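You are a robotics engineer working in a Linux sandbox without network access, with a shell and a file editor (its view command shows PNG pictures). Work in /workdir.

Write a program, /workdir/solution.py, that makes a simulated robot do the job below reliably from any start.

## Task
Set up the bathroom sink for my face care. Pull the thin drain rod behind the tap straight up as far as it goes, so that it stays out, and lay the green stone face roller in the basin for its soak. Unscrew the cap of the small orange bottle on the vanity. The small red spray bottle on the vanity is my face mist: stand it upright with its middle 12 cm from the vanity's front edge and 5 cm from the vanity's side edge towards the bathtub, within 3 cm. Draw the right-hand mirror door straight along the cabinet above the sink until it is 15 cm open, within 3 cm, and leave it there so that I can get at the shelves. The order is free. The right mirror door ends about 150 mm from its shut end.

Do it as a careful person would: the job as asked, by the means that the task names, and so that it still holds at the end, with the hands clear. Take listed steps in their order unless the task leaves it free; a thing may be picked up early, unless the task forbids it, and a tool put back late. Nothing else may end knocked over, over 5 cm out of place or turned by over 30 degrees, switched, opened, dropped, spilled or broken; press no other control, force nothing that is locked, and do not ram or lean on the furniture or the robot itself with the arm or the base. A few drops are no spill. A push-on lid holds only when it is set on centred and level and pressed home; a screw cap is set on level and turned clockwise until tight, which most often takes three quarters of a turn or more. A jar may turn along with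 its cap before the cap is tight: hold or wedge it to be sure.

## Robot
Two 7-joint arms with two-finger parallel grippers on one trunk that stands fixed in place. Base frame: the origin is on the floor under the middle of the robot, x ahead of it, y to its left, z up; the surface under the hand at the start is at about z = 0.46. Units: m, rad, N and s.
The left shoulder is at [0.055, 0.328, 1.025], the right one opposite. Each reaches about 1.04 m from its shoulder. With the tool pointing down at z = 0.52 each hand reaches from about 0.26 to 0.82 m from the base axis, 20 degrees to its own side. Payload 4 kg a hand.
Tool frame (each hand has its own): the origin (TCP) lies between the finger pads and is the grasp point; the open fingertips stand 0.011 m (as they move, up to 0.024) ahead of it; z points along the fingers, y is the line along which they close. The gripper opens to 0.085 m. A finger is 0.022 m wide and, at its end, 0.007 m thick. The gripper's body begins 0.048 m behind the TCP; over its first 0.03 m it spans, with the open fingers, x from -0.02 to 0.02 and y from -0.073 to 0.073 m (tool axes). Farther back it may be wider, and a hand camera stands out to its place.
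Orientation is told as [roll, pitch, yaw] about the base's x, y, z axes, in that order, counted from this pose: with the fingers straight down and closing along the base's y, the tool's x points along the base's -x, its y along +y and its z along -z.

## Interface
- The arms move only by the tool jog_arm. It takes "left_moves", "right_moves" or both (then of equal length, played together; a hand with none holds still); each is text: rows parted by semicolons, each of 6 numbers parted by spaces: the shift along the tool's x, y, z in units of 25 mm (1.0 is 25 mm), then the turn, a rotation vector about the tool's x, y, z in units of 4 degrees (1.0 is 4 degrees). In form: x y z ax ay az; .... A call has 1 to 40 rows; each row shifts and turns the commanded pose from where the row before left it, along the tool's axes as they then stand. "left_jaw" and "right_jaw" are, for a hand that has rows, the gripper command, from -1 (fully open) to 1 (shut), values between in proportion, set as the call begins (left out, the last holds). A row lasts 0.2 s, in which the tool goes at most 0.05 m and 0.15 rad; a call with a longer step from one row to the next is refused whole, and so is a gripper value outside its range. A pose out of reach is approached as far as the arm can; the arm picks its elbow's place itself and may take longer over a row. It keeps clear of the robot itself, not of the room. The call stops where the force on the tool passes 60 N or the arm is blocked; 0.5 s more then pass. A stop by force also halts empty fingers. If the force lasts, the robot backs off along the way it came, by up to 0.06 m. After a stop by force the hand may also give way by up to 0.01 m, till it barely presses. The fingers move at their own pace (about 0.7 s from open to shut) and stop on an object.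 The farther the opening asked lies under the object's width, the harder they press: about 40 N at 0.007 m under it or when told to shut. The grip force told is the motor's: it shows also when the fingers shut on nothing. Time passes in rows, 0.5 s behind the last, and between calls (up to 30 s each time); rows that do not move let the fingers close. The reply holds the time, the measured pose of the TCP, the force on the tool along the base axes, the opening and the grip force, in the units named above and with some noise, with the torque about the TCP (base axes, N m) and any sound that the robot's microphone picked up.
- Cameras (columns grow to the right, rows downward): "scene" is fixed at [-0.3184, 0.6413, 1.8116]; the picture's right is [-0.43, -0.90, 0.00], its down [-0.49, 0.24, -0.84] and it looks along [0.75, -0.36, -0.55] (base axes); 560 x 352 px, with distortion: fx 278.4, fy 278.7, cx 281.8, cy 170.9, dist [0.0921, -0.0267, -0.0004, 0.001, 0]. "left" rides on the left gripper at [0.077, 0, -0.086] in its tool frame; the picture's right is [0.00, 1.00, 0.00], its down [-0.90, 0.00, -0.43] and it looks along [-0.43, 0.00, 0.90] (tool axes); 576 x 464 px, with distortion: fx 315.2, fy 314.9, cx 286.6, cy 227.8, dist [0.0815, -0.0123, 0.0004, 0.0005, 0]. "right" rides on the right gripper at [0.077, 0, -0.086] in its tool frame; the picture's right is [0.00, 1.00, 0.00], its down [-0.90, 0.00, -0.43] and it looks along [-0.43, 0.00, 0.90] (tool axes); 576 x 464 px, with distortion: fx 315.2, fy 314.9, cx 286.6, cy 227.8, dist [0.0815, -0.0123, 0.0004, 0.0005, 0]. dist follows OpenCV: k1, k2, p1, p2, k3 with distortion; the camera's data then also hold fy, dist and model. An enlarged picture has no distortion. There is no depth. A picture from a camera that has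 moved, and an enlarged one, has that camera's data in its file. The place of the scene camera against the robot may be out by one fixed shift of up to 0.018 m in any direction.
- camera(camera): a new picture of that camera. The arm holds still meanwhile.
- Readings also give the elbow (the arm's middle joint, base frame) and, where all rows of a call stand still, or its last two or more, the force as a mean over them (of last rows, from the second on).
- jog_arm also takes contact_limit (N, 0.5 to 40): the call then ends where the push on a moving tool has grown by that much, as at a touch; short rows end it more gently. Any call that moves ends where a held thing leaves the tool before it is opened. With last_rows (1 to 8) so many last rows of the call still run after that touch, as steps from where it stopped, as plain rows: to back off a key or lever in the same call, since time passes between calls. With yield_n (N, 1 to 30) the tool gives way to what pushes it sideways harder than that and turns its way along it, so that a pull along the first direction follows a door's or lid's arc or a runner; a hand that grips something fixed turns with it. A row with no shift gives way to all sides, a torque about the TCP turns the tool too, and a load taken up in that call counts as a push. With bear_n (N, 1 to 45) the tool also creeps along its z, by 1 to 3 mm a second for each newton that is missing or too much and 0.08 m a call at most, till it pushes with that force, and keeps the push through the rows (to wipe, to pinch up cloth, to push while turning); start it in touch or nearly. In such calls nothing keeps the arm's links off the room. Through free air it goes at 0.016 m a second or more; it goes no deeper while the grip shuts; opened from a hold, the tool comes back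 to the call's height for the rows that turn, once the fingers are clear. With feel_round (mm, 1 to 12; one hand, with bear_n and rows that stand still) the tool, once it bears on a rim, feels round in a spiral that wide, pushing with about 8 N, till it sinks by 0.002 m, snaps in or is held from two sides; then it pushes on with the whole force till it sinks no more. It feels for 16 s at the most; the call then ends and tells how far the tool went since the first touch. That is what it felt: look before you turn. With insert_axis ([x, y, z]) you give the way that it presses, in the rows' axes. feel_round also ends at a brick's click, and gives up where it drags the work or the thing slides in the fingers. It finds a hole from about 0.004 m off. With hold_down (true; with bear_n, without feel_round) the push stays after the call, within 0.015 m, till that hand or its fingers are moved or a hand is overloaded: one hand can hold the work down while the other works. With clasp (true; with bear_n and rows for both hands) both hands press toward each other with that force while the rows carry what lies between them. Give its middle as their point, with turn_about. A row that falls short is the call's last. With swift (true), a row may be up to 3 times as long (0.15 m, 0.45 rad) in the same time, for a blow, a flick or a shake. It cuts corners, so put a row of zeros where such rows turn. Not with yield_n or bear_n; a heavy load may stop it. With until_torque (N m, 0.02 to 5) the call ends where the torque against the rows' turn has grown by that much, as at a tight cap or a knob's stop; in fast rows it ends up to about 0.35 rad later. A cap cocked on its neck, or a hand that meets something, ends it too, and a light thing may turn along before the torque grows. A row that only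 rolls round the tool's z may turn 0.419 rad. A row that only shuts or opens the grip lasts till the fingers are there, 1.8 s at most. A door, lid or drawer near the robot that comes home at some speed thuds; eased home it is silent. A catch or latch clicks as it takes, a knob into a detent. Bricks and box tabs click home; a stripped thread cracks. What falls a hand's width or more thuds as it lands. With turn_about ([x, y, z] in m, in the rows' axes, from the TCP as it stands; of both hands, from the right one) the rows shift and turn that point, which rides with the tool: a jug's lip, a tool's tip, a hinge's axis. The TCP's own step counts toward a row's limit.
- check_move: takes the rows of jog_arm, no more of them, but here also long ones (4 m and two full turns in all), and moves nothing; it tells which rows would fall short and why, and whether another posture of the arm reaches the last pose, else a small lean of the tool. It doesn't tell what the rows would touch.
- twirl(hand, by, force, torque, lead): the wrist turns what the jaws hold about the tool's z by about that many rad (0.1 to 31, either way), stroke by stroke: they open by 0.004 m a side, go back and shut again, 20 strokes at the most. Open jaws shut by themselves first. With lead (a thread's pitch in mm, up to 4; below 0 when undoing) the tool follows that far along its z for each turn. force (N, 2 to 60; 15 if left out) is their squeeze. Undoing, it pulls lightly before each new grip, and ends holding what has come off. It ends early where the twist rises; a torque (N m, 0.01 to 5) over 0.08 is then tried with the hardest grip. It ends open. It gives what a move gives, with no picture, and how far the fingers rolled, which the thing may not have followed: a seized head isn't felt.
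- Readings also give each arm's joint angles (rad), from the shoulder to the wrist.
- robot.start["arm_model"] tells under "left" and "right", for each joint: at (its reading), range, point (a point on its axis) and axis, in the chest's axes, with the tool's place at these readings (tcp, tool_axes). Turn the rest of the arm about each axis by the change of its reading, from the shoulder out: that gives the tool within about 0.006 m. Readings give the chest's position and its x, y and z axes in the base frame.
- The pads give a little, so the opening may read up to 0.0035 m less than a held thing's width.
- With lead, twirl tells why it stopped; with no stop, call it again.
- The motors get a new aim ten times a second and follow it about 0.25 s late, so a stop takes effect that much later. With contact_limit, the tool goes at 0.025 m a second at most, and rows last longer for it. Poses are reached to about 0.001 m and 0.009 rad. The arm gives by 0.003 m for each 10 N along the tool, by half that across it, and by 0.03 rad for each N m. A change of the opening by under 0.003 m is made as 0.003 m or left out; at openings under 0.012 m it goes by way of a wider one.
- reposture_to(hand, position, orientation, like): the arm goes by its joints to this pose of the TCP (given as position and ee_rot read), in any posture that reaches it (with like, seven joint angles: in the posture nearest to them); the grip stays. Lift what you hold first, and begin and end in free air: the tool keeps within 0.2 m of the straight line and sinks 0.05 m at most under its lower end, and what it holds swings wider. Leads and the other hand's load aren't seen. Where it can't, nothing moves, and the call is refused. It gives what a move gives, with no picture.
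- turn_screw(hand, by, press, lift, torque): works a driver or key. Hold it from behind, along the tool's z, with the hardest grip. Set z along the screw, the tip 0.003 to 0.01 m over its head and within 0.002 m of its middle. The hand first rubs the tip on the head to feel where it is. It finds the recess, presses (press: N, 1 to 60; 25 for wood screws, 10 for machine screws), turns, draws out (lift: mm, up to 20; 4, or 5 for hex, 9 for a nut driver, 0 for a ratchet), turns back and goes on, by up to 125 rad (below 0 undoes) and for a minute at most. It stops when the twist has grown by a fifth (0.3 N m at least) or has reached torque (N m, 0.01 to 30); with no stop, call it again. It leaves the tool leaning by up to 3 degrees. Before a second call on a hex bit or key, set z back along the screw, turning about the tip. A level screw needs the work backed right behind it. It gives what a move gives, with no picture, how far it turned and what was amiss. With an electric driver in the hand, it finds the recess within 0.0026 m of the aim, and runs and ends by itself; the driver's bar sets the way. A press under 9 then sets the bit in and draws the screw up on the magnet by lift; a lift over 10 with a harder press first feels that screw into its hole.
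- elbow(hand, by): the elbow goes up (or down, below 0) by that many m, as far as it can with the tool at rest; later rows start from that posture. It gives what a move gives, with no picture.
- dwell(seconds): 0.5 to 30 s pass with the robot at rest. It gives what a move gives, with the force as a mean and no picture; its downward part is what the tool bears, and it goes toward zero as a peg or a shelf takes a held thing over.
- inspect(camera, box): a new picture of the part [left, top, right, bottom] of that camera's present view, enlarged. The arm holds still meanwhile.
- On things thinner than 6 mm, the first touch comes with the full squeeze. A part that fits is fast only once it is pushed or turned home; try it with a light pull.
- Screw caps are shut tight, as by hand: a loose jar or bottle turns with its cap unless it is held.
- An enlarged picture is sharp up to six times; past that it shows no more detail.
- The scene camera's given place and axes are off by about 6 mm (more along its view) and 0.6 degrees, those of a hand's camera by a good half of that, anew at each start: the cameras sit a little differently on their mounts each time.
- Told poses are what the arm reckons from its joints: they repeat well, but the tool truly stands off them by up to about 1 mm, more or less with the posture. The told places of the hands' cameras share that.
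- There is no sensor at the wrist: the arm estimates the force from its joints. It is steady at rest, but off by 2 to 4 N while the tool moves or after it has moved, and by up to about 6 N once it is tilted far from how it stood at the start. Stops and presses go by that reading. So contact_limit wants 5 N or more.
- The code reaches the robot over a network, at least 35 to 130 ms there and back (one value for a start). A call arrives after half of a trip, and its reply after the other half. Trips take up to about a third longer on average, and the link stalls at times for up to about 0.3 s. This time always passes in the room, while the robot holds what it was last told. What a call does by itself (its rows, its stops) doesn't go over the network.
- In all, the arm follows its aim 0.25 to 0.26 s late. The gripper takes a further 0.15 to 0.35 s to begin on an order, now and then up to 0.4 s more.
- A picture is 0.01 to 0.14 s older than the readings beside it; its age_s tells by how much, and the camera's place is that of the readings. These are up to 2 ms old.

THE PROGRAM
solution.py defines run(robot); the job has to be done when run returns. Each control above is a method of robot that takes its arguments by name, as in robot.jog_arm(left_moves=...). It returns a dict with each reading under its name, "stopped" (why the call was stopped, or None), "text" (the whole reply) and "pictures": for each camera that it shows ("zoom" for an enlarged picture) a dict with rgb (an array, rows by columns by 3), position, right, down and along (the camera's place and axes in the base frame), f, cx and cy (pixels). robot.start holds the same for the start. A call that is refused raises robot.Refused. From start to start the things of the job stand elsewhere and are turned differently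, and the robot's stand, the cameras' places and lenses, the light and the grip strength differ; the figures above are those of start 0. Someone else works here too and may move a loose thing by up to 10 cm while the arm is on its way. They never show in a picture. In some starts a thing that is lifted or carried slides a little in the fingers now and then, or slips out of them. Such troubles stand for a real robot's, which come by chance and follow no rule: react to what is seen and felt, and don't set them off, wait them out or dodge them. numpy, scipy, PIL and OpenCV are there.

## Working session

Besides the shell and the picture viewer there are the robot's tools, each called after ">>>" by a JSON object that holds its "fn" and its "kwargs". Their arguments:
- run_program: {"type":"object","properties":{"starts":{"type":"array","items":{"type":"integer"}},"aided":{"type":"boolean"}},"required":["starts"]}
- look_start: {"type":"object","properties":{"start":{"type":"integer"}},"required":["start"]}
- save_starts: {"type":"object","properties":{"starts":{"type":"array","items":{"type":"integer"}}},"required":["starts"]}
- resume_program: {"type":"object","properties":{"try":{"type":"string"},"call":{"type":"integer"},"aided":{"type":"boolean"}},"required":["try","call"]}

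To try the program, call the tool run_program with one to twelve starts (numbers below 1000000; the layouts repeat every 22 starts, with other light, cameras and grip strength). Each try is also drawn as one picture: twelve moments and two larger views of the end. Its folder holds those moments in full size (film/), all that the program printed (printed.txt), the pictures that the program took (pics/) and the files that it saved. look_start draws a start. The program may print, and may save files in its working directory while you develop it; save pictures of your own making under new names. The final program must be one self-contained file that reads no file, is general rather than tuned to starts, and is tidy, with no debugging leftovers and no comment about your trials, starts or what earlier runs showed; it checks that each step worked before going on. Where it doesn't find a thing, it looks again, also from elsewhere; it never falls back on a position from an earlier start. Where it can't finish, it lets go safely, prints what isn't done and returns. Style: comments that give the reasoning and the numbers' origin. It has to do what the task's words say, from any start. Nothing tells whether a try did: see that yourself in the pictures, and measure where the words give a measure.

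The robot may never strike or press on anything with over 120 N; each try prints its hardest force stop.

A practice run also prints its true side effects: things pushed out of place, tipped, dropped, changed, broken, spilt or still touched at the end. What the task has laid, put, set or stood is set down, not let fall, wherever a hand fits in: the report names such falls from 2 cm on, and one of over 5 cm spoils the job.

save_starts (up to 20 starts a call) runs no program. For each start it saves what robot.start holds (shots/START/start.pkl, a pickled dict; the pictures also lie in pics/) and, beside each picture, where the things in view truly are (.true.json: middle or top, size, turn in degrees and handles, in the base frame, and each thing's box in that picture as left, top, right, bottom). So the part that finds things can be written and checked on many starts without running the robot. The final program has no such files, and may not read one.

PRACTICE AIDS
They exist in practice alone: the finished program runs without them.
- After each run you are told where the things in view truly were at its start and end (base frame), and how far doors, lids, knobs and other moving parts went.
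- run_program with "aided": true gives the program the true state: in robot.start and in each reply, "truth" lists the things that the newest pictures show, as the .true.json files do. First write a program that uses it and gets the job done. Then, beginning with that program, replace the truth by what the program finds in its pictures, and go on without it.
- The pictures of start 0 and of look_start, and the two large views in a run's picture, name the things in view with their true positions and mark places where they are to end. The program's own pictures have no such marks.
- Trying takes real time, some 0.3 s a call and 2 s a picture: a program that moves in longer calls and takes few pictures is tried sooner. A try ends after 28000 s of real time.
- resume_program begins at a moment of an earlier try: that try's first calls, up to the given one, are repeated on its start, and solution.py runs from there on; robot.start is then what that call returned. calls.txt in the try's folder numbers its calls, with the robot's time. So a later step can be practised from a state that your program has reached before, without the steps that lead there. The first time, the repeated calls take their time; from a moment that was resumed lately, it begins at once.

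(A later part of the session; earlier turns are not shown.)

```bash
cd /workdir && cat src/a_head.py src/b_geo.py src/c_see.py
```

```text
"""Set up a bathroom sink for face care with a two-armed robot.

The program finds the vanity in the pictures and then works in its frame: the
origin is on the floor under the drain, x points at the wall, y at the bathtub,
z up.  Sizes and places of the fixtures in that frame were measured from
pictures; the loose things are looked for anew before each grasp.  Each step is
planned on a sphere model of the arms against a box-and-cylinder model of the
room, and is checked by grip width, force or a picture before the next begins.
Units are m, rad and N unless a name or comment says degrees.
"""
from collections import namedtuple
from itertools import cycle, islice, product

import cv2
import numpy as np
from scipy.ndimage import map_coordinates
from scipy.optimize import least_squares
from scipy.spatial.transform import Rotation

HANDS = ("left", "right")
UP = np.array([0.0, 0.0, 1.0])

# --- The fixtures, in the vanity's frame ---
TOP = 0.829                                     # height of the vanity's top
FRONT, BACK, RACK_SIDE, TUB_SIDE = -0.24, 0.248, -0.315, 0.323      # its edges
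BASIN_MIDDLE, BASIN_HALF = np.array([-0.033, 0.0]), np.array([0.133, 0.2])
BASIN_FLOOR = 0.706
KNOB = np.array([0.201, 0.013, 0.885])          # the drain rod's knob, pushed in
KNOB_SIZE, ROD_TRAVEL = np.array([0.011, 0.011, 0.01]), 0.02
HANDLE = np.array([0.155, 0.063, 1.447])        # the right door's handle, door shut
HANDLE_SIZE = np.array([0.014, 0.012, 0.056])
MIRROR = HANDLE[0] + HANDLE_SIZE[0] / 2

# --- The loose things ---
# Outlines of round things: (radius, height over the foot).  The two small
# bottles have the same body.
BOTTLE_RADIUS = 0.017
BOTTLE_BODY = [(0.015, 0.0), (BOTTLE_RADIUS, 0.003), (BOTTLE_RADIUS, 0.057), (0.0145, 0.065)]
CAP_RADIUS, CAP_FOOT, CAP_HEIGHT = 0.0115, 0.071, 0.015
SPRAY_HEAD_RADIUS, MIST_HEIGHT = 0.009, 0.098
ROLLER_LENGTH, ROLLER_THICKNESS = 0.134, 0.012      # the thickness is its handle's

# What the arms keep clear of.  Boxes: x from, to, y from, to, z from, to.
ROOM_BOXES = {
    "vanity doors": (-0.28, 0.3, -0.3, 0.3, 0.0, 0.69),
    "splash back": (BACK, 0.4, RACK_SIDE, TUB_SIDE, 0.0, 0.925),
    "wall": (0.268, 1.0, -2.0, 2.0, 0.0, 3.0),
    "cabinet": (MIRROR, 0.4, -0.215, 0.425, 1.305, 3.0),
    "cabinet sill": (0.14, 0.4, -0.215, 0.425, 1.305, 1.34),
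    "handle": (0.148, 0.17, 0.055, 0.35, 1.415, 1.48),      # all along its way
    "tap plate": (0.14, 0.195, -0.07, 0.095, 0.8, 0.85),
    "spout": (0.033, 0.145, -0.001, 0.027, 0.86, 0.905),
    "spout foot": (0.14, 0.18, -0.003, 0.029, 0.8, 0.88),
    "cold lever": (0.16, 0.18, -0.112, -0.04, 0.88, 0.922),
    "hot lever": (0.16, 0.18, 0.066, 0.142, 0.88, 0.922),
    "tubes": (0.17, 0.25, 0.15, 0.27, 0.8, 1.01),
    "sprayer head": (0.1, 0.2, -0.27, -0.205, 0.93, 1.03),
    "plugs and leads": (0.2, 0.3, -0.4, -0.13, 0.85, 1.2),
    "rack": (0.01, 0.4, -1.2, -0.39, 0.0, 1.7),
    "curling iron": (-0.06, 0.3, -0.41, -0.325, 0.0, 0.872),
    "curtain, low": (-0.17, 0.4, 0.365, 0.75, 0.0, 1.0),
    "curtain, middle": (-0.13, 0.4, 0.39, 0.75, 1.0, 1.4),
    "curtain, high": (-0.1, 0.4, 0.42, 0.75, 1.4, 3.0),
    "tub and toilet": (-2.0, 1.0, -2.0, 2.0, 0.0, 0.6),
    "curtain rail": (-2.0, 1.0, -2.0, 2.0, 1.85, 3.0),
    "towels": (-2.0, -1.07, -2.0, 2.0, 0.0, 3.0),
    "wall shelf": (-2.0, -0.99, -2.0, 0.75, 1.48, 3.0),
    "far wall": (-2.0, 1.0, -2.0, -1.25, 0.0, 3.0),
}
# Upright cylinders: x, y, radius, z from, to.
ROOM_CYLINDERS = {
    "cold valve": (0.168, -0.04, 0.023, 0.8, 0.897),
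    "hot valve": (0.168, 0.066, 0.023, 0.8, 0.897),
    "soap": (0.1, 0.228, 0.039, 0.8, 0.955),
    "soap neck": (0.1, 0.228, 0.016, 0.8, 1.01),
    "soap nozzle": (0.088, 0.214, 0.028, 0.98, 1.01),
    "lotion": (0.159, 0.285, 0.035, 0.8, 1.062),
    "beard wash": (0.192, -0.158, 0.03, 0.8, 1.01),
    "sprayer": (0.155, -0.238, 0.042, 0.8, 0.95),
}
# The robot's own beam, mast and head, in the base frame.
BODY_BOXES = np.array([(-0.09, 0.19, -0.46, 0.46, 0.0, 0.745),
                       (-0.075, -0.005, -0.035, 0.035, 0.0, 1.55),
                       (-0.11, 0.11, -0.1, 0.1, 1.48, 1.64)])


# -------------------------------------------------------------- geometry ----

def about_z(angle):
    return Rotation.from_rotvec(angle * UP).as_matrix()


def pose(place, axes):
    """A 4 x 4 pose from a place and the axes as columns."""
    matrix = np.eye(4)
    matrix[:3, :3], matrix[:3, 3] = axes, place
    return matrix


def level_pose(x, y, turn):
    return pose([x, y, 0.0], about_z(turn))


def moved(frame, points):
    return np.asarray(points, float) @ frame[:3, :3].T + frame[:3, 3]


def shifted(tool, shift):
    result = np.array(tool)
    result[..., :3, 3] += shift
    return result


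def backed(tool, distance):
    """The pose drawn back along the fingers."""
    return shifted(tool, -distance * tool[:3, 2])


def swung(tool, point, angle):
    """The pose turned about the vertical through a point."""
    turn = about_z(angle)
    return pose(point + turn @ (tool[:3, 3] - point), turn @ tool[:3, :3])


def aimed(heading, dip, camera_up=True):
    """Tool axes with the fingers pointing along a heading and dip degrees down.

    The fingers close level; the camera (tool x) lies above or below them.
    """
    heading, dip = np.radians([heading, dip])
    ahead = np.array([np.cos(heading), np.sin(heading), 0.0])
    z = ahead * np.cos(dip) - UP * np.sin(dip)
    x = (ahead * np.sin(dip) + UP * np.cos(dip)) * (1 if camera_up else -1)
    return np.column_stack([x, np.cross(z, x), z])


def gap_between(start, end):
    """The shift and the rotation vector, in the outer frame, from poses to poses."""
    turn = Rotation.from_matrix(end[..., :3, :3] @ np.swapaxes(start[..., :3, :3], -1, -2))
    return end[..., :3, 3] - start[..., :3, 3], turn.as_rotvec()


def straight_way(start, end, step, turn_step):
    """Evenly spaced poses from just after start to end."""
    shift, turn = gap_between(start, end)
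    count = max(1, int(np.ceil(max(np.linalg.norm(shift, axis=-1).max() / step,
                                   np.linalg.norm(turn, axis=-1).max() / turn_step) - 1e-6)))
    way = []
    for share in np.arange(1, count + 1) / count:
        between = shifted(start, share * shift)
        between[..., :3, :3] = Rotation.from_rotvec(share * turn).as_matrix() @ start[..., :3, :3]
        way.append(between)
    return way


def box_distances(points, boxes):
    """Signed distances (..., boxes) of points from boxes."""
    return _solid_distance([np.maximum(boxes[:, 2 * k] - points[..., k, None],
                                       points[..., k, None] - boxes[:, 2 * k + 1])
                            for k in range(3)])


def cylinder_distances(points, cylinders):
    x, y, radius, foot, top = cylinders.T
    return _solid_distance([np.hypot(points[..., 0, None] - x, points[..., 1, None] - y) - radius,
                            np.maximum(foot - points[..., 2, None], points[..., 2, None] - top)])


def _solid_distance(beyond):
    outside = np.sqrt(sum(np.maximum(part, 0) ** 2 for part in beyond))
    return outside + np.minimum(np.maximum.reduce(beyond), 0)


def basin_radius(points):
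    """0 at the basin's middle, 1 on its rim."""
    return np.linalg.norm((np.asarray(points)[..., :2] - BASIN_MIDDLE) / BASIN_HALF, axis=-1)


def vanity_distance(points):
    """Distance from the vanity: a block with half an ellipsoid taken out of it."""
    block = box_distances(points, np.array([(FRONT, 0.4, RACK_SIDE, TUB_SIDE, 0.0, TOP)]))[..., 0]
    depth = TOP - BASIN_FLOOR
    below = np.maximum(TOP - points[..., 2], 0) / depth
    hollow = (1 - np.hypot(basin_radius(points), below)) * depth
    return np.where(hollow > 0, np.hypot(hollow, np.maximum(block, 0)), np.maximum(block, hollow))


# ---------------------------------------------------------------- seeing ----

class View:
    """A picture with its lens and the camera's place in the base frame."""

    def __init__(self, picture):
        self.focal = np.array([picture["f"], picture.get("fy", picture["f"])])
        self.centre = np.array([picture["cx"], picture["cy"]])
        self.dist = np.zeros(5) if picture.get("dist") is None else np.array(picture["dist"])
        rgb = np.asarray(picture["rgb"], np.float32) / 255
        self.rgb = cv2.GaussianBlur(rgb, (0, 0), 0.7)       # against the grain
        self.grey = self.rgb.mean(axis=2)
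        self.place = np.asarray(picture["position"], float)
        self.axes = np.column_stack([picture[k] for k in ("right", "down", "along")])
        self.mount = np.zeros(6)    # the camera's shift and turn on its mount
        self.frame = np.eye(4)      # the frame in which points are given

    def pixels(self, points, frame=None, mount=None):
        """Where points show; those behind the camera go far outside the picture."""
        frame = self.frame if frame is None else frame
        mount = self.mount if mount is None else mount
        seen = (moved(frame, points) - self.place) @ self.axes - mount[:3]
        seen = seen @ Rotation.from_rotvec(mount[3:]).as_matrix()
        flat = np.clip(seen[..., :2] / np.maximum(seen[..., 2:], 1e-6), -30, 30)
        k1, k2, p1, p2, k3 = self.dist
        # The lens's polynomial holds only as far as the picture's corners.
        square = np.minimum((flat ** 2).sum(axis=-1, keepdims=True), 1.5)
        scale = 1 + square * (k1 + square * (k2 + square * k3)) + 2 * flat @ [[p2], [p1]]
        return (flat * scale + square * [p2, p1]) * self.focal + self.centre

    def from_above(self, field, xs, ys, height):
        """A field of the picture laid out on a level grid; NaN where not in view."""
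        grid = np.stack(np.meshgrid(xs, ys, [height], indexing="ij"), axis=-1)[:, :, 0]
        spots = self.pixels(grid).astype(np.float32)
        return cv2.remap(field.astype(np.float32), spots, None, cv2.INTER_LINEAR,
                         borderValue=np.nan)


def ramp(value, low, high):
    """0 at low, 1 at high, straight between them."""
    return np.clip((value - low) / (high - low), 0, 1)


def sample(field, spots):
    return map_coordinates(field, [spots[..., 1], spots[..., 0]], order=1, cval=np.nan)


def trace_edges(field, corners, sides, reach):
    """Find the field's steepest fall within reach pixels of an outline.

    sides lists pairs of corners, with the inside on the right of each as the
    picture shows it; None takes the corners' convex hull.  Returns for each
    point found its two corners, its share between them, the outward normal
    and the place; and the number of points that were in view.
    """
    if sides is None:
        hull = cv2.convexHull(corners.astype(np.float32), returnPoints=False).ravel()
        sides = np.column_stack([hull, np.roll(hull, -1)])
    first, second = np.asarray(sides).T
    along = corners[second] - corners[first]
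    length = np.maximum(np.linalg.norm(along, axis=1), 1e-6)
    ends = np.cumsum(length)
    marks = np.arange(0.5, ends[-1], max(1.5, ends[-1] / 400))
    k = np.searchsorted(ends, marks)
    share = (1 - (ends[k] - marks) / length[k])[:, None]
    normal = along[k][:, ::-1] * [1, -1] / length[k, None]
    base = corners[first[k]] + share * along[k]
    steps = np.arange(-reach - 1.5, reach + 1.6, 0.5)
    profile = sample(field, base[:, None] + steps[:, None] * normal[:, None])
    in_view = np.isfinite(profile).all(axis=1)
    fall = np.nan_to_num(profile[:, :-4] - profile[:, 4:])      # over two pixels
    peak = fall[:, 1:-1].argmax(axis=1) + 1
    before, at, after = (fall[np.arange(len(k)), peak + d] for d in (-1, 0, 1))
    between = np.clip((after - before) / np.maximum(2 * (2 * at - before - after), 1e-6), -1, 1)
    place = base + (steps[peak + 2] + 0.5 * between)[:, None] * normal
    good = in_view & (at > 0.1)     # the grain's falls stay under 0.05
    return (first[k][good], second[k][good], share[good], normal[good], place[good]), in_view.sum()


def fit_outlines(outlines, guess, spread, reaches=(8, 4, 2.5)):
    """Fit parameters so that a model's outlines lie on the pictures' edges.

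    outlines(parameters) lists (field, corners, sides) as trace_edges takes them;
    spread is how far each parameter may be from the guess.  Returns the
    parameters and the part of the visible outline that lies on an edge.
    """
    guess, spread = np.asarray(guess, float), np.asarray(spread, float)
    change = np.zeros(len(guess))
    for reach in reaches:
        traced = [trace_edges(*outline, reach) for outline in outlines(guess + change * spread)]

        def misses(trial):
            rows = [((place - px[i] * (1 - t) - px[j] * t) * normal).sum(axis=1)
                    for ((i, j, t, normal, place), _), (_, px, _)
                    in zip(traced, outlines(guess + trial * spread))]
            return np.concatenate(rows + [trial])

        change = least_squares(misses, change, loss="cauchy", f_scale=max(1.0, reach / 4)).x
    on_edge = (np.abs(misses(change)[:-len(guess)]) < 1.5).sum()
    return guess + change * spread, on_edge / max(sum(count for _, count in traced), 30)


def find_vanity(views):
    """The vanity's frame to a few cm, and how well it matches (0 to 1).

    Its top is a bright, warm rectangle with darker things beyond its front and
    side edges.  That pattern is tried at every place and turn on a 1 cm grid.
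    """
    cell = 0.01
    xs, ys = np.arange(-0.5, 1.7, cell), np.arange(-1.5, 1.5, cell)
    maps = []
    for view in views:
        red, green, blue = view.rgb.transpose(2, 0, 1)
        warmth = (red - blue) / (red + blue + 0.05)
        bright = view.grey / max(np.percentile(view.grey, 97), 0.3)
        cream = ramp(bright, 0.5, 0.8) * ramp(warmth, 0.0, 0.04) * ramp(warmth, 0.45, 0.3)
        maps.append(np.nan_to_num(view.from_above(cream, xs, ys, TOP)))
    cream = np.max(maps, axis=0)    # what one camera has hidden, another may see
    near = np.stack(np.meshgrid(*2 * [np.arange(-50, 51) * cell], indexing="ij"), axis=-1)
    best = (-1.0, None)
    for turn in np.radians(np.arange(-180, 180, 3)):
        axes = about_z(turn)[:2, :2]
        x, y = np.moveaxis(near @ axes, -1, 0)
        beyond = np.maximum.reduce([FRONT - x, RACK_SIDE - y, y - TUB_SIDE])
        free = x < 0.08     # bottles and the tap stand farther back
        inside = (free & (beyond < 0)) * (1.0 + 2.0 * (beyond > -0.06))
        outside = free & (beyond > 0) & (beyond < 0.07)
        score = cv2.filter2D(cream, -1, inside / inside.sum() - outside / outside.sum(),
                             borderType=cv2.BORDER_CONSTANT)
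        robot_x = -(xs[:, None] * axes[0, 0] + ys[None, :] * axes[1, 0])
        score[robot_x > FRONT - 0.1] = -1       # the robot stands before the front edge
        i, j = np.unravel_index(score.argmax(), score.shape)
        if score[i, j] > best[0]:
            best = (score[i, j], np.array([xs[i], ys[j], turn]))
    return best[1], best[0]


def finger_outlines(view, tool, width, mount):
    """The outlines of the two finger pads, which are dark before a bright ground.

    tool is the hand's pose in the base frame.  A pad is 0.022 wide and 0.007
    thick; the sides stop 0.002 short of its rounded corners.
    """
    tip, face = tip_lead(width), width / 2
    corners = np.array([(0.0107, face + 0.006, tip - 0.0003), (0.0107, face + 0.001, tip - 0.0003),
                        (0.009, face, tip), (-0.009, face, tip),
                        (-0.011, face, tip - 0.003), (-0.011, face, tip - 0.025)])
    sides = np.array([(0, 1), (2, 3), (4, 5)])
    return [(-view.grey, view.pixels(corners * [1, sign, 1], tool, mount), sides[:, ::-sign])
            for sign in (-1, 1)]


def top_outline(view, frame, mount):
    """The side and front edges of the vanity's top, as far as no bottles hide them."""
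    corners = np.array([(0.08, RACK_SIDE, TOP), (FRONT, RACK_SIDE, TOP),
                        (FRONT, TUB_SIDE, TOP), (0.0, TUB_SIDE, TOP)])
    # In short pieces, since the lens bends straight edges.
    points = np.vstack([np.linspace(a, b, 16, endpoint=False) for a, b in zip(corners, corners[1:])])
    return view.grey, view.pixels(points, frame, mount), [(k, k + 1) for k in range(47)]


# A hand camera sits off its told place by some 3 mm and 0.35 degrees in all.
MOUNT_SPREAD = np.array(3 * [0.003] + 3 * [0.004])


def fit_mount(view, tool, width):
    """A hand camera's shift on its mount, from where the fingers show."""
    return fit_outlines(lambda mount: finger_outlines(view, tool, width, mount),
                        np.zeros(6), MOUNT_SPREAD, reaches=(20, 8, 3))


def fit_vanity(shots, place, mount):
    """The vanity's place and the camera's mount together, from views of one hand.

    shots lists (view, tool, width).  Views from two sides tell the camera's turn
    on its mount from the vanity's place; the fingers tell its shift.
    """
    place, _ = fit_outlines(
        lambda p: [top_outline(view, level_pose(*p), mount) for view, _, _ in shots],
        place, (0.03, 0.03, 0.1), reaches=(35, 15, 6))

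    def outlines(p):
        return [outline for view, tool, width in shots for outline in
                [top_outline(view, level_pose(*p[:3]), p[3:])]
                + finger_outlines(view, tool, width, p[3:])]

    both, share = fit_outlines(outlines, np.r_[place, mount], np.r_[0.01, 0.01, 0.02, MOUNT_SPREAD],
                               reaches=(5, 3))
    return both[:3], both[3:], share


def colour_field(view, colour):
    """How much each pixel has a thing's colour (0 to 1), whatever the light."""
    hue, saturation, value = cv2.cvtColor(view.rgb, cv2.COLOR_RGB2HSV).transpose(2, 0, 1)
    middle, half, pale, full = COLOURS[colour]
    off = np.abs((hue - middle + 180) % 360 - 180)
    return ramp(off, 1.5 * half, half) * ramp(saturation, pale, full) * ramp(value, 0.06, 0.14)


# Hue and its half width in degrees; the saturation from which it counts, and fully.
COLOURS = {"orange": (24, 9, 0.4, 0.65), "red": (357, 12, 0.3, 0.55), "green": (135, 40, 0.06, 0.18)}


def round_points(foot, outline):
    """Points on the rings of an upright round thing."""
    angles = np.linspace(0, 2 * np.pi, 24, endpoint=False)
    ring = np.column_stack([np.cos(angles), np.sin(angles), 0 * angles])
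    return np.concatenate([foot + radius * ring + height * UP for radius, height in outline])


def top_grid(cell):
    """A grid over the vanity's top: its x values, y values and points."""
    xs = np.arange(FRONT - 0.03, BACK, cell)
    ys = np.arange(RACK_SIDE - 0.03, TUB_SIDE + 0.03, cell)
    return xs, ys, np.stack(np.meshgrid(xs, ys, [TOP], indexing="ij"), axis=-1)[:, :, 0]


def edge_room(points):
    """How far points lie inside the top's front and side edges."""
    x, y = np.asarray(points)[..., 0], np.asarray(points)[..., 1]
    return np.minimum.reduce([x - FRONT, y - RACK_SIDE, TUB_SIDE - y])


def may_lie_at(points, around, size):
    """Which points of the top a loose thing that reaches size from its middle may cover.

    They are free of the fixtures and the standing clutter and, if the thing was last
    seen around a point, not much farther from it than the 0.1 m that someone may move it.
    """
    result = edge_room(points) > -0.005 - size / 3
    if around is not None:
        result &= np.linalg.norm((points - around)[..., :2], axis=-1) < 0.13 + size
    above = points[result] + 0.01 * UP
    result[result] = 0.005 < np.minimum(
        box_distances(above, np.array(list(ROOM_BOXES.values()))).min(axis=-1),
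        cylinder_distances(above, np.array(list(ROOM_CYLINDERS.values()))).min(axis=-1))
    return result


def find_bottle(views, colour, around=None):
    """The pose at the foot of the small upright bottle of that colour, or None.

    Every place on the top, or within a hand's reach around a point, is tried: the
    colour has to show all up the bottle's axis and not beside it, and a white
    head above it counts in its favour.
    """
    _, _, grid = top_grid(0.003)
    grid = grid[may_lie_at(grid, around, 0.0) & (basin_radius(grid) > 0.9)]
    scores = []
    for view in views:
        across = np.cross(grid - moved(np.linalg.inv(view.frame), view.place), UP)
        across /= np.maximum(np.linalg.norm(across, axis=-1, keepdims=True), 1e-6)

        def mean(field, sideways, heights):
            return np.mean([sample(field, view.pixels(grid + side * across + height * UP))
                            for side in sideways for height in heights], axis=0)

        field = colour_field(view, colour)
        body = mean(field, (-0.012, 0.0, 0.012), (0.0, 0.015, 0.03, 0.045))
        beside = mean(field, (-0.024, 0.024), (0.01, 0.04))
        white = ramp(view.rgb.min(axis=2) / (view.rgb.max(axis=2) + 1e-3), 0.6, 0.8)
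        head = mean(white * ramp(view.grey, 0.25, 0.4), (-0.004, 0.004), (0.08, 0.086))
        scores.append(np.nan_to_num((body - beside) * (0.7 + 0.3 * head)))
    best = (0.7 * np.max(scores, axis=0) + 0.3 * np.mean(scores, axis=0)).argmax()
    views = [view for view, score in zip(views, scores) if score[best] > 0.35]
    if DEBUG and views: print('   bottle score', colour, [round(float(score[best]), 2) for score in scores], end='')
    if not views:
        return None
    # Blur shifts an edge of the colour field, but not one of a plain sum of channels.
    weights = np.float32({"orange": (1, 0, -2), "red": (1, -2, 0)}[colour])
    fields = [view.rgb @ weights for view in views]
    place, share = fit_outlines(
        lambda p: [(field, view.pixels(round_points(np.r_[p, TOP], BOTTLE_BODY)), None)
                   for view, field in zip(views, fields)], grid[best, :2], (0.005, 0.005))
    if DEBUG: print(' share', round(share, 2), grid[best, :2] - place)
    return pose(np.r_[place, TOP], np.eye(3)) if share > 0.25 else None


def find_roller(views, height=TOP, around=None):
    """The pose under the roller's middle, with x towards its head, or None.

    It shows as a green bar with a gap, the brass yoke, behind its wider end.
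    height is that of the surface on which it is thought to lie.
    """
    cell = 0.0015
    xs, ys, grid = top_grid(cell)
    allowed = may_lie_at(grid, around, ROLLER_LENGTH / 2)
    found = []
    for view in views:
        field = colour_field(view, "green") * ramp(view.rgb[..., 1], 0.2, 0.3)
        green = allowed & (view.from_above(field, xs, ys, height + 0.007) > 0.5)
        green = cv2.morphologyEx(green.astype(np.uint8), cv2.MORPH_OPEN, np.ones((3, 3), np.uint8))
        count, labels = cv2.connectedComponents(cv2.dilate(green, np.ones((21, 21), np.uint8)))
        for label in range(1, count):
            points = grid[(labels == label) & (green > 0)][:, :2]
            if len(points) * cell ** 2 < 0.0006:     # half of what the stone covers
                continue
            middle = points.mean(axis=0)
            axes = np.linalg.svd(points - middle, full_matrices=False)[2]
            along, across = ((points - middle) @ axes.T).T
            low, high = along.min(), along.max()
            head_ahead = np.ptp(across[along > high - 0.02]) > np.ptp(across[along < low + 0.02])
            misfit = abs(high - low - ROLLER_LENGTH)
            if DEBUG: print('   roller', round(high - low, 3), round(np.ptp(across), 3), round(len(points) * cell ** 2, 5))
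            if misfit < 0.02 and np.ptp(across) < 0.045:
                turn = np.arctan2(axes[0, 1], axes[0, 0]) + (0 if head_ahead else np.pi)
                found.append((misfit, pose(np.r_[middle + (low + high) / 2 * axes[0], height],
                                           about_z(turn))))
    return min(found, key=lambda entry: entry[0])[1] if found else None


def find_upright_bar(view, near, size, sign, reach):
    """The middle of an upright bar's front face, or None.

    It is looked for within reach (along y, z) of near, as a strip of that size
    (width, height) that is brighter (sign 1) or darker (-1) than both its sides,
    and no longer so beyond its ends.
    """
    step = 0.0005
    ys, zs = (np.arange(-far - span, far + span, step) for far, span in zip(reach, size))
    grid = near + np.stack(np.meshgrid([0.0], ys, zs, indexing="ij"), axis=-1)[0]
    light = sign * np.log(sample(view.grey, view.pixels(grid)) + 0.05)
    width, height = (round(span / step) for span in size)

    def mean(field, offsets, axis):
        return np.mean([np.roll(field, -offset, axis) for offset in offsets], axis=0)

    # The strip's two halves are taken apart from its middle, where a thin rod may show.
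    inner, outer = np.arange(width // 5, width // 2 - 1), np.arange(width // 2 + 2, width)
    contrast = np.minimum(*(mean(light, side * inner, 0) - mean(light, side * outer, 0)
                            for side in (-1, 1))).clip(-0.4, 0.4)
    ends = np.arange(height // 2 + 2, height // 2 + 12)
    score = (mean(contrast, np.arange(1 - height // 2, height // 2), 1)
             - 0.5 * mean(contrast.clip(0), np.r_[ends, -ends], 1))
    score, grid = (np.nan_to_num(part[width:-width, height:-height]) for part in (score, grid))
    best = np.unravel_index(score.argmax(), score.shape)
    if DEBUG: print('   bar', round(score[best], 3), (grid[best] - near) * 1000)
    return grid[best] if score[best] > 0.08 else None
```

```bash
cd /workdir && cat src/d_plan.py src/e_move.py
```

```text
# -------------------------------------------------------------- planning ----

FULL_OPENING = 0.085
CAMERA_IN_TOOL = np.array([0.077, 0.0, -0.086])
CAMERA_DIP = 25.5       # degrees by which a hand camera looks towards its fingers
FREE_MARGIN = 0.025     # clearance on the way from one piece of work to the next
JOINT_MARGIN = 0.12     # kept from the joints' ends, where the arm leaves its line
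ELBOW_LEAN = 1.0        # reposture_to finds a posture only with the elbow so near its highest
LINK_SLACK = 0.02       # added to the links' radii: the arm picks its elbow's place
# Spheres on the upper arm and on the forearm: share of the link's length, radius.
UPPER_ARM = np.array([(0.0, 0.065), (0.25, 0.055), (0.5, 0.05), (0.75, 0.055), (1.0, 0.07)])
FOREARM = np.array([(0.25, 0.055), (0.5, 0.045), (0.75, 0.045), (1.0, 0.055)])
LINKS = len(UPPER_ARM) + len(FOREARM)
PADS = slice(LINKS, LINKS + 12)     # the hand's first spheres are its finger pads
SAFE_HEIGHT = TOP + 0.13            # above the small things, wherever they stand


def tip_lead(width):
    """How far the fingertips stand ahead of the TCP: they swing on 0.057 m links."""
    return np.sqrt(0.0571 ** 2 - (width / 2 - 0.0049) ** 2) - 0.032


def hand_spheres(width):
    """Spheres (x, y, z, radius; tool frame) that fill out a hand, from its side views."""
    tip, face = tip_lead(width), width / 2
    knuckle = np.array([0.0, 0.052 + 0.06 * width, -0.068 - 0.15 * width, 0.015])
    heel = np.array([0.0, face + 0.018, tip - 0.049, 0.015])
    finger = [(x, face + 0.0035, tip - 0.004, 0.004) for x in (-0.007, 0.007)]
    finger += [(x, face + 0.007, tip - back, 0.0075) for x in (-0.004, 0.004)
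               for back in (0.013, 0.028)]
    finger += [(x, 0.7 * face + 0.011, tip - 0.062, 0.009) for x in (-0.012, 0.012)]
    finger += [heel, (heel + knuckle) / 2, knuckle,
               (0.0, 0.018, -0.071, 0.023),         # palm
               (-0.044, 0.008, -0.095, 0.012),      # connector box
               (0.06, 0.03, -0.153, 0.018)]         # the wrist's sensor bar
    middle = [(0.0, 0.0, -0.069, 0.022), (0.06, 0.0, -0.153, 0.018),
              (0.083, 0.0, -0.1, 0.018), (0.055, 0.0, -0.113, 0.01)]        # camera, its stalk
    middle += [(0.0, 0.0, -back, 0.04) for back in (0.125, 0.155, 0.185, 0.22, 0.255)]
    pairs = np.array(finger)[:, None] * [(1, 1, 1, 1), (1, -1, 1, 1)]
    return np.vstack([pairs.reshape(-1, 4), middle])


class Arm:
    """Kinematics of one arm for many postures at once, in the frame of `root`."""

    def __init__(self, model, root):
        self.root = root
        self.rest = np.array(model["at"])
        self.low, self.high = np.array(model["range"]).T
        self.points = np.array(model["point"])
        self.axes = np.array(model["axis"])
        self.axes /= np.linalg.norm(self.axes, axis=1, keepdims=True)
        self.crosses = np.cross(np.eye(3), self.axes[:, None])
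        tool_axes = Rotation.from_matrix(np.transpose(model["tool_axes"])).as_matrix()
        self.tool = pose(model["tcp"], tool_axes)

    @property
    def shoulder(self):
        return moved(self.root, self.points[1])

    def forward(self, joints):
        """The tool's poses, and a point on each joint's axis with that axis."""
        angles = (np.atleast_2d(joints) - self.rest)[..., None, None]
        turns = (np.eye(3) + np.sin(angles) * self.crosses
                 + (1 - np.cos(angles)) * (self.crosses @ self.crosses))
        turn, shift = self.root[None, :3, :3], self.root[None, :3, 3]
        points, axes = np.empty((2, len(angles), 7, 3))
        for k in range(7):
            points[:, k], axes[:, k] = turn @ self.points[k] + shift, turn @ self.axes[k]
            turn = turn @ turns[:, k]
            shift = points[:, k] - turn @ self.points[k]
        motion = np.tile(np.eye(4), (len(angles), 1, 1))
        motion[:, :3, :3], motion[:, :3, 3] = turn, shift
        return motion @ self.tool, points, axes

    def follow(self, joints, targets, rounds, damping=1e-4):
        """Go to the targets by least joint motion, which is how the real arm moves.

        Returns the postures and whether each has arrived.
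        """
        for remaining in range(rounds, -1, -1):
            tools, points, axes = self.forward(joints)
            shift, turn = gap_between(tools, targets)
            miss = np.concatenate([shift, 0.3 * turn], axis=1)      # 0.3 m: wrist to TCP
            if not remaining:
                return joints, np.linalg.norm(miss, axis=1) < 0.002
            rates = np.concatenate([np.cross(axes, tools[:, None, :3, 3] - points), 0.3 * axes], 2)
            gram = np.swapaxes(rates, 1, 2) @ rates + damping * np.eye(6)
            step = (rates @ np.linalg.solve(gram, miss[..., None]))[..., 0]
            joints = joints + step / np.maximum(1, np.abs(step).max(axis=1, keepdims=True) / 0.6)

    def solve(self, targets, rng, tries):
        """Postures for the targets from random beginnings, and each one's target."""
        wrists = targets[:, :3, 3] - 0.31 * targets[:, :3, 2]
        span = np.linalg.norm(wrists - self.shoulder, axis=1)
        # The links are 0.42 and 0.314 m long and the elbow bends by 2.53 at most.
        index = np.repeat(np.flatnonzero((span > 0.25) & (span < 0.735)), tries)
        joints = rng.uniform(self.low, self.high, (len(index), 7))
        if not len(index):
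            return joints, index
        joints[:, 3] = 1.5
        joints, _ = self.follow(joints, targets[index], 12, damping=3e-3)
        joints, arrived = self.follow(joints, targets[index], 4)
        joints = (joints + np.pi) % (2 * np.pi) - np.pi
        good = (arrived & (self.joint_room(joints) > JOINT_MARGIN)
                & (self.elbow_lean(joints) < ELBOW_LEAN))
        return joints[good], index[good]

    def elbow_lean(self, joints):
        """The elbow's angle from the top of its circle round the line from shoulder to wrist."""
        points = self.forward(joints)[1]
        line = points[:, 5] - points[:, 1]
        actual, highest = np.cross(line, points[:, 3] - points[:, 1]), np.cross(line, UP)
        return np.arctan2(np.linalg.norm(np.cross(actual, highest), axis=1),
                          (actual * highest).sum(axis=1))

    def joint_room(self, joints):
        """How far the postures are from a joint's end or from the stretched arm."""
        room = np.minimum(joints - self.low, self.high - joints).min(axis=-1)
        return np.minimum(room, joints[..., 3] - 0.3)

    def spheres(self, joints, width):
        """Middles and radii of the spheres that fill out arm and hand."""
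        tools, points, _ = self.forward(joints)
        shoulder, elbow, wrist = (points[:, k, None] for k in (1, 3, 5))
        hand = hand_spheres(width)
        middles = np.concatenate([
            shoulder + UPPER_ARM[:, :1] * (elbow - shoulder),
            elbow + FOREARM[:, :1] * (wrist - elbow),
            hand[:, :3] @ np.swapaxes(tools[:, :3, :3], 1, 2) + tools[:, None, :3, 3]], axis=1)
        return middles, np.concatenate([UPPER_ARM[:, 1], FOREARM[:, 1], hand[:, 3]])


def sphere_gaps(middles, others, other_radii):
    """Each middle's distance from the nearest of the other spheres."""
    squares = ((middles ** 2).sum(-1)[..., None] + (others ** 2).sum(-1)[..., None, :]
               - 2 * middles @ np.swapaxes(others, -1, -2))
    return (np.sqrt(np.maximum(squares, 0)) - other_radii).min(axis=-1)


# A way to do a piece of work: the postures at the script's first and last pose.
Choice = namedtuple("Choice", "cost hand first last script legs")


def cheapest_first(choices):
    return sorted(choices, key=lambda choice: choice.cost)


class Planner:
    """Picks postures and ways that keep an arm clear of the room and of the robot."""

    def __init__(self, start):
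        self.chest = pose(start["chest position"], np.transpose(start["chest axes"]))
        self.arms = {hand: Arm(start["arm_model"][hand], self.chest) for hand in HANDS}
        self.frame = np.eye(4)
        self.things = {}        # name of a loose thing -> its cylinders
        self.stands = {}        # hand -> its arm's joints and its opening
        self.rng = np.random.default_rng(0)

    def set_frame(self, frame):
        self.frame = frame
        for arm in self.arms.values():
            arm.root = np.linalg.inv(frame) @ self.chest

    def room_distance(self, points, ignore=()):
        """Distance of points from all in the room but the names in ignore."""
        boxes = [box for name, box in ROOM_BOXES.items() if name not in ignore]
        cylinders = list(ROOM_CYLINDERS.values())
        cylinders += [part for name, parts in self.things.items() if name not in ignore
                      for part in parts]
        points = np.asarray(points, np.float32)
        distance = np.minimum(box_distances(points, np.float32(boxes)).min(axis=-1),
                              cylinder_distances(points, np.float32(cylinders)).min(axis=-1))
        return distance if "vanity" in ignore else np.minimum(distance, vanity_distance(points))

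    def clearance(self, hand, joints, width, touch=(), ignore=()):
        """The least gap between the arm and anything else, for each posture.

        The finger pads may come near what touch names; what ignore names is left out.
        """
        arm, upper, wrist = self.arms[hand], slice(len(UPPER_ARM)), slice(LINKS - 1, None)
        middles, radii = arm.spheres(joints, width)
        gaps = self.room_distance(middles, ignore)
        if touch:
            gaps[:, PADS] = self.room_distance(middles[:, PADS], ignore + touch)
        other = other_hand(hand)
        gaps = np.minimum.reduce([
            gaps, box_distances(moved(self.frame, middles), BODY_BOXES).min(axis=-1),
            sphere_gaps(middles, *self.arms[other].spheres(*self.stands[other]))])
        # The hand can fold back on its own upper arm and on the post under the shoulder.
        post = np.array([(*arm.shoulder[:2], 0.06, 0.0, arm.shoulder[2])])
        gaps[:, wrist] = np.minimum.reduce([
            gaps[:, wrist], cylinder_distances(middles[:, wrist], post)[..., 0],
            sphere_gaps(middles[:, wrist], middles[:, upper], radii[upper])])
        gaps[:, :LINKS] -= LINK_SLACK
        return (gaps - radii)[:, 1:].min(axis=1)        # the shoulder can't move

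    def play(self, hand, firsts, scripts, costs, legs, least):
        """Play scripts (rows of poses) from postures; returns those that stay clear as choices.

        legs gives clearance()'s opening, touch and ignore from each pose to the next.
        Tight gaps and joints near their ends add to the costs.
        """
        arm, joints, kept = self.arms[hand], firsts, np.arange(len(firsts))
        clear, room = np.full((2, len(firsts)), np.inf)
        for k, leg in enumerate(legs):
            if not len(kept):
                break
            for between in straight_way(scripts[:, k], scripts[:, k + 1], 0.015, 0.15):
                after, arrived = arm.follow(joints, between[kept], 2)
                clear = np.minimum(clear, self.clearance(hand, after, *leg))
                room = np.minimum(room, arm.joint_room(after))
                # A leap of a joint in one step means that the way passes a singularity.
                good = (arrived & (clear > least) & (room > JOINT_MARGIN)
                        & (np.abs(after - joints).max(axis=1) < 0.3))
                joints, kept, clear, room = after[good], kept[good], clear[good], room[good]
                if not len(kept):
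                    break
        tight = 2 * ramp(clear, least + 0.012, least) + 2 * ramp(room, 0.4, JOINT_MARGIN)
        return [Choice(costs[k] + extra, hand, firsts[k], last, scripts[k], legs)
                for k, extra, last in zip(kept, tight, joints)]

    def rank(self, hand, options, legs, least=0.002):
        """Rank options, each a script of poses and a cost, for one hand.

        Returns the choices that stay clear, the cheapest first.  Joint travel adds
        to the cost.
        """
        if not options:
            return []
        arm, (now, _) = self.arms[hand], self.stands[hand]
        scripts = np.array([script for script, _ in options])
        joints, index = arm.solve(scripts[:, 0], self.rng,
                                  int(np.clip(6000 // len(options), 24, 200)))
        # Of postures that are nearly alike, one is enough.
        _, unique = np.unique(np.column_stack([index, np.round(joints / 0.7)]), axis=0,
                              return_index=True)
        joints, index = joints[unique], index[unique]
        travel = np.abs(joints - now)
        costs = (np.array([cost for _, cost in options])[index]
                 + 0.1 * travel.max(axis=1, initial=0) + 0.03 * travel.sum(axis=1))
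        order, ranked = np.argsort(costs), []
        for batch in (order[k:k + 400] for k in range(0, len(order), 400)):
            # The costs only rise from batch to batch, so a cheap choice can't be beaten.
            if ranked and ranked[0].cost < costs[batch[0]]:
                break
            batch = batch[self.clearance(hand, joints[batch], legs[0][0]) > 0.01]
            ranked = cheapest_first(ranked + self.play(
                hand, joints[batch], scripts[index[batch]], costs[batch], legs, least))
        return ranked

    def rank_from_here(self, hand, options, legs, least=0.002):
        """Like rank, for scripts that go on from the arm's present posture."""
        if not options:
            return []
        now, _ = self.stands[hand]
        here = self.arms[hand].forward(now)[0][0]
        return cheapest_first(self.play(
            hand, np.tile(now, (len(options), 1)), np.array([[here, *script] for script, _ in options]),
            np.array([cost for _, cost in options]), legs, least))

    def find_way(self, hand, goal, width):
        """Postures that lead clear of everything to the goal (RRT-connect), or None."""
        arm, (start, _) = self.arms[hand], self.stands[hand]
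        ends = np.array([start, goal])

        def margins(joints):
            """The clearance, the TCP's distance from the loose things' layer, the elbow's room."""
            layer = np.array([(FRONT, BACK, RACK_SIDE, TUB_SIDE, 0.0, SAFE_HEIGHT)])
            return np.column_stack([self.clearance(hand, joints, width),
                                    box_distances(arm.forward(joints)[0][:, :3, 3], layer),
                                    ELBOW_LEAN + 0.1 - arm.elbow_lean(joints)])

        at_ends = margins(ends) - [0.003, 0.01, 0.1]

        def clear_part(a, b):
            """The last posture that can be reached going straight from a to b."""
            way = np.linspace(a, b, 2 + int(np.abs(b - a).sum() / 0.06))
            # Near its ends the way may be as tight as they are.
            away = np.linalg.norm(way[:, None] - ends, axis=2)[..., None]
            needed = at_ends + away * [0.04, 0.08, 0.2]
            blocked = (margins(way) < np.minimum(needed.min(axis=1), FREE_MARGIN)).any(axis=1)
            return way[max(blocked.argmax() - 2, 0)] if blocked.any() else b

        def grow(tree, target):
            """Add the way from the tree's nearest posture towards the target."""
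            near = min(tree, key=lambda way: np.abs(way[-1] - target).sum())
            tree.append(near + [clear_part(near[-1], target)])
            return tree[-1]

        trees, way = ([[start]], [[goal]]), None
        if clear_part(start, goal) is goal:
            return [goal]
        for attempt in range(1200):
            side = attempt % 2
            target = start + self.rng.random() * (goal - start)
            target = target + self.rng.normal(0, 0.4 + attempt / 400, 7)
            here = grow(trees[side], np.clip(target, arm.low + 0.2, arm.high - 0.2))
            there = grow(trees[1 - side], here[-1])
            if there[-1] is here[-1]:
                way = (here + there[-2::-1])[::-1 if side else 1]
                break
        if way is None:
            return None
        for _ in range(40):     # cut corners between points picked along the way
            i, j = sorted(self.rng.choice(len(way) - 1, 2, replace=len(way) < 3))
            a, b = (way[k] + self.rng.random() * (way[k + 1] - way[k]) for k in (i, j))
            if i < j and clear_part(a, b) is b:
                way = way[:i + 1] + [a, b] + way[j + 1:]
        short = [0]
        while short[-1] < len(way) - 1:
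            i = short[-1]
            short.append(next(j for j in range(len(way) - 1, i, -1)
                              if j == i + 1 or clear_part(way[i], way[j]) is way[j]))
        return [way[k] for k in short[1:]]


def other_hand(hand):
    return HANDS[1 - HANDS.index(hand)]


# ---------------------------------------------------------------- moving ----

ZERO_TURN = np.diag([-1.0, 1.0, -1.0])      # the tool's axes where ee_rot reads zero
ROW_SHIFT, ROW_TURN = 0.025, np.radians(4)  # the units of jog_arm's rows


class Trouble(Exception):
    """A step didn't work out; the message tells what was seen or felt."""


class Hands:
    """Moves the arms to poses in the vanity's frame and keeps the last readings."""

    def __init__(self, robot):
        self.robot = robot
        self.planner = Planner(robot.start)
        self.mounts = {hand: np.zeros(6) for hand in HANDS}
        self.aims = {}      # commanded poses, base frame: the rows count from these
        self.note(robot.start)
        for hand in HANDS:
            self.resync(hand)

    def note(self, reply):
        self.reading = reply
        for hand in HANDS:
            self.planner.stands[hand] = (np.array(reply[f"{hand}_joint angles"]), self.width(hand))
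        return reply["stopped"]

    def width(self, hand):
        return self.reading[f"{hand}_grip_width"]

    def force(self, hand):
        return np.array(self.reading[f"{hand}_force"]) @ self.planner.frame[:3, :3]

    def in_base(self, hand):
        turn = Rotation.from_euler("xyz", self.reading[f"{hand}_ee_rot"]).as_matrix()
        return pose(self.reading[f"{hand}_position"], turn @ ZERO_TURN)

    def tool(self, hand):
        """The tool's measured pose."""
        return np.linalg.inv(self.planner.frame) @ self.in_base(hand)

    def aim(self, hand):
        """The tool's commanded pose."""
        return np.linalg.inv(self.planner.frame) @ self.aims[hand]

    def resync(self, hand):
        self.aims[hand] = self.in_base(hand)

    def look(self, hand):
        """A new picture of a hand's camera."""
        reply = self.robot.camera(camera=hand)
        if DEBUG: self.last_truth = reply.get("truth") or []
        view = View(reply["pictures"][hand])
        view.frame, view.mount = self.planner.frame, self.mounts[hand]
        return view

    def jog(self, hand, targets, speed=0.1, **options):
        """Go straight from pose to pose; returns why the arm stopped early, or None."""
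        rows, last = [], self.aims[hand]
        for target in targets:
            # A row lasts 0.2 s and may turn by 0.15.
            for step in straight_way(last, self.planner.frame @ target, speed * 0.2, 0.12):
                shift, turn = gap_between(last, step)
                row = np.r_[shift @ last[:3, :3] / ROW_SHIFT, turn @ last[:3, :3] / ROW_TURN]
                rows.append(" ".join(f"{value:.4f}" for value in row))
                last = step
        for k in range(0, len(rows), 40):
            stopped = self.note(self.robot.jog_arm(
                **{f"{hand}_moves": "; ".join(rows[k:k + 40])}, **options))
            if stopped:
                self.resync(hand)
                return stopped
        self.aims[hand] = last
        return None

    def line(self, hand, *targets, speed=0.1, **options):
        """Like jog, for ways on which nothing should stop the hand."""
        stopped = self.jog(hand, targets, speed, **options)
        miss = np.linalg.norm(self.tool(hand)[:3, 3] - targets[-1][:3, 3])
        if stopped or miss > 0.008:
            self.resync(hand)
            raise Trouble(f"the {hand} hand ended {miss * 1000:.0f} mm off its aim ({stopped})")

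    def grip(self, hand, width):
        """Ask for an opening, wait for the fingers and return the opening they reach."""
        jaw = float(np.clip(1 - 2 * width / FULL_OPENING, -1, 1))
        for rows in (1, 2):
            self.note(self.robot.jog_arm(**{f"{hand}_moves": "; ".join(rows * ["0 0 0 0 0 0"]),
                                            f"{hand}_jaw": jaw}))
        return self.width(hand)

    def take(self, hand, thickness, what):
        """Shut the fingers on something; the pads give, so the opening may read 0.0035 less."""
        width = self.grip(hand, 0.0)
        if DEBUG: print('take', what, hand, width, self.force(hand), self.tool(hand)[:3, 2], self.tool(hand)[:3, 0])
        if abs(width - thickness) > 0.004:
            raise Trouble(f"the fingers shut to {width * 1000:.0f} mm, which isn't the {what}")

    def ease(self, hand):
        """Take the arm's spring off what the hand presses or pulls on."""
        self.jog(hand, [self.tool(hand)], speed=0.05)

    def reposture(self, hand, goal):
        """Go straight in joint space; returns whether the arm kept to that way."""
        start = self.planner.stands[hand][0]
        way = np.linspace(start, goal, 61)
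        tools = self.planner.frame @ self.planner.arms[hand].forward(way)[0]
        places, done, longest = tools[:, :3, 3], 0, 1.3
        while done < 60:
            # In pieces, since reposture_to keeps the tool near the straight line.
            end = next(end for end in range(60, done, -1)
                       if np.abs(way[end] - way[done]).max() < longest and np.abs(
                           np.linspace(places[done], places[end], end + 1 - done)
                           - places[done:end + 1]).max() < 0.035)
            angles = Rotation.from_matrix(tools[end, :3, :3] @ ZERO_TURN).as_euler("xyz")
            try:
                stopped = self.note(self.robot.reposture_to(
                    hand=hand, position=places[end].tolist(), orientation=angles.tolist(),
                    like=way[end].tolist()))
            except self.robot.Refused:
                if DEBUG: print('   REFUSED', hand, way[done], way[end])
                longest = np.abs(way[end] - way[done]).max() / 2
                if longest < 0.15:
                    return False
                continue
            if stopped:
                self.resync(hand)
                raise Trouble(f"the {hand} arm was stopped on its way ({stopped})")
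            if DEBUG and np.abs(self.planner.stands[hand][0] - way[end]).max() > 0.2: print('   REPOSTURE', hand, 'from', way[done], 'like', way[end], 'got', self.planner.stands[hand][0])
            self.aims[hand], done = tools[end], end
            if np.abs(self.planner.stands[hand][0] - way[end]).max() > 0.3:
                return False
        return True

    def travel(self, choices, width):
        """Go to the first pose of the best choice that can be reached, and return that choice."""
        planner = self.planner
        for choice in islice(cycle(cheapest_first(choices)[:4]), 8):
            hand = choice.hand
            way = planner.find_way(hand, choice.first, max(width, self.width(hand)))
            # The arm ends only near the posture asked for, so the script is tried once more.
            if (way is not None and all(self.reposture(hand, posture) for posture in way)
                    and planner.rank_from_here(hand, [(choice.script[1:], 0.0)], choice.legs, 0.0)):
                if abs(width - self.width(hand)) > 0.003:
                    self.grip(hand, width)
                return choice
            if DEBUG: print('   TRAVEL again', way is None)
        raise Trouble("no clear way leads there" if choices else "no clear posture reaches it")

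    def settle(self, hand, target, speed=0.05):
        """Go to a pose, and once more if the joints' play has left the tool beside it."""
        self.line(hand, target, speed=speed)
        miss = target[:3, 3] - self.tool(hand)[:3, 3]
        if np.linalg.norm(miss) > 0.001:
            self.line(hand, shifted(target, 0.7 * miss))

    def lower(self, hand, target):
        """Go down slowly until something bears the hand; returns whether it did.

        The stop takes effect 0.25 s late, which at 0.01 m/s adds some 8 N.
        """
        return self.jog(hand, [target], speed=0.01, contact_limit=5) is not None
```

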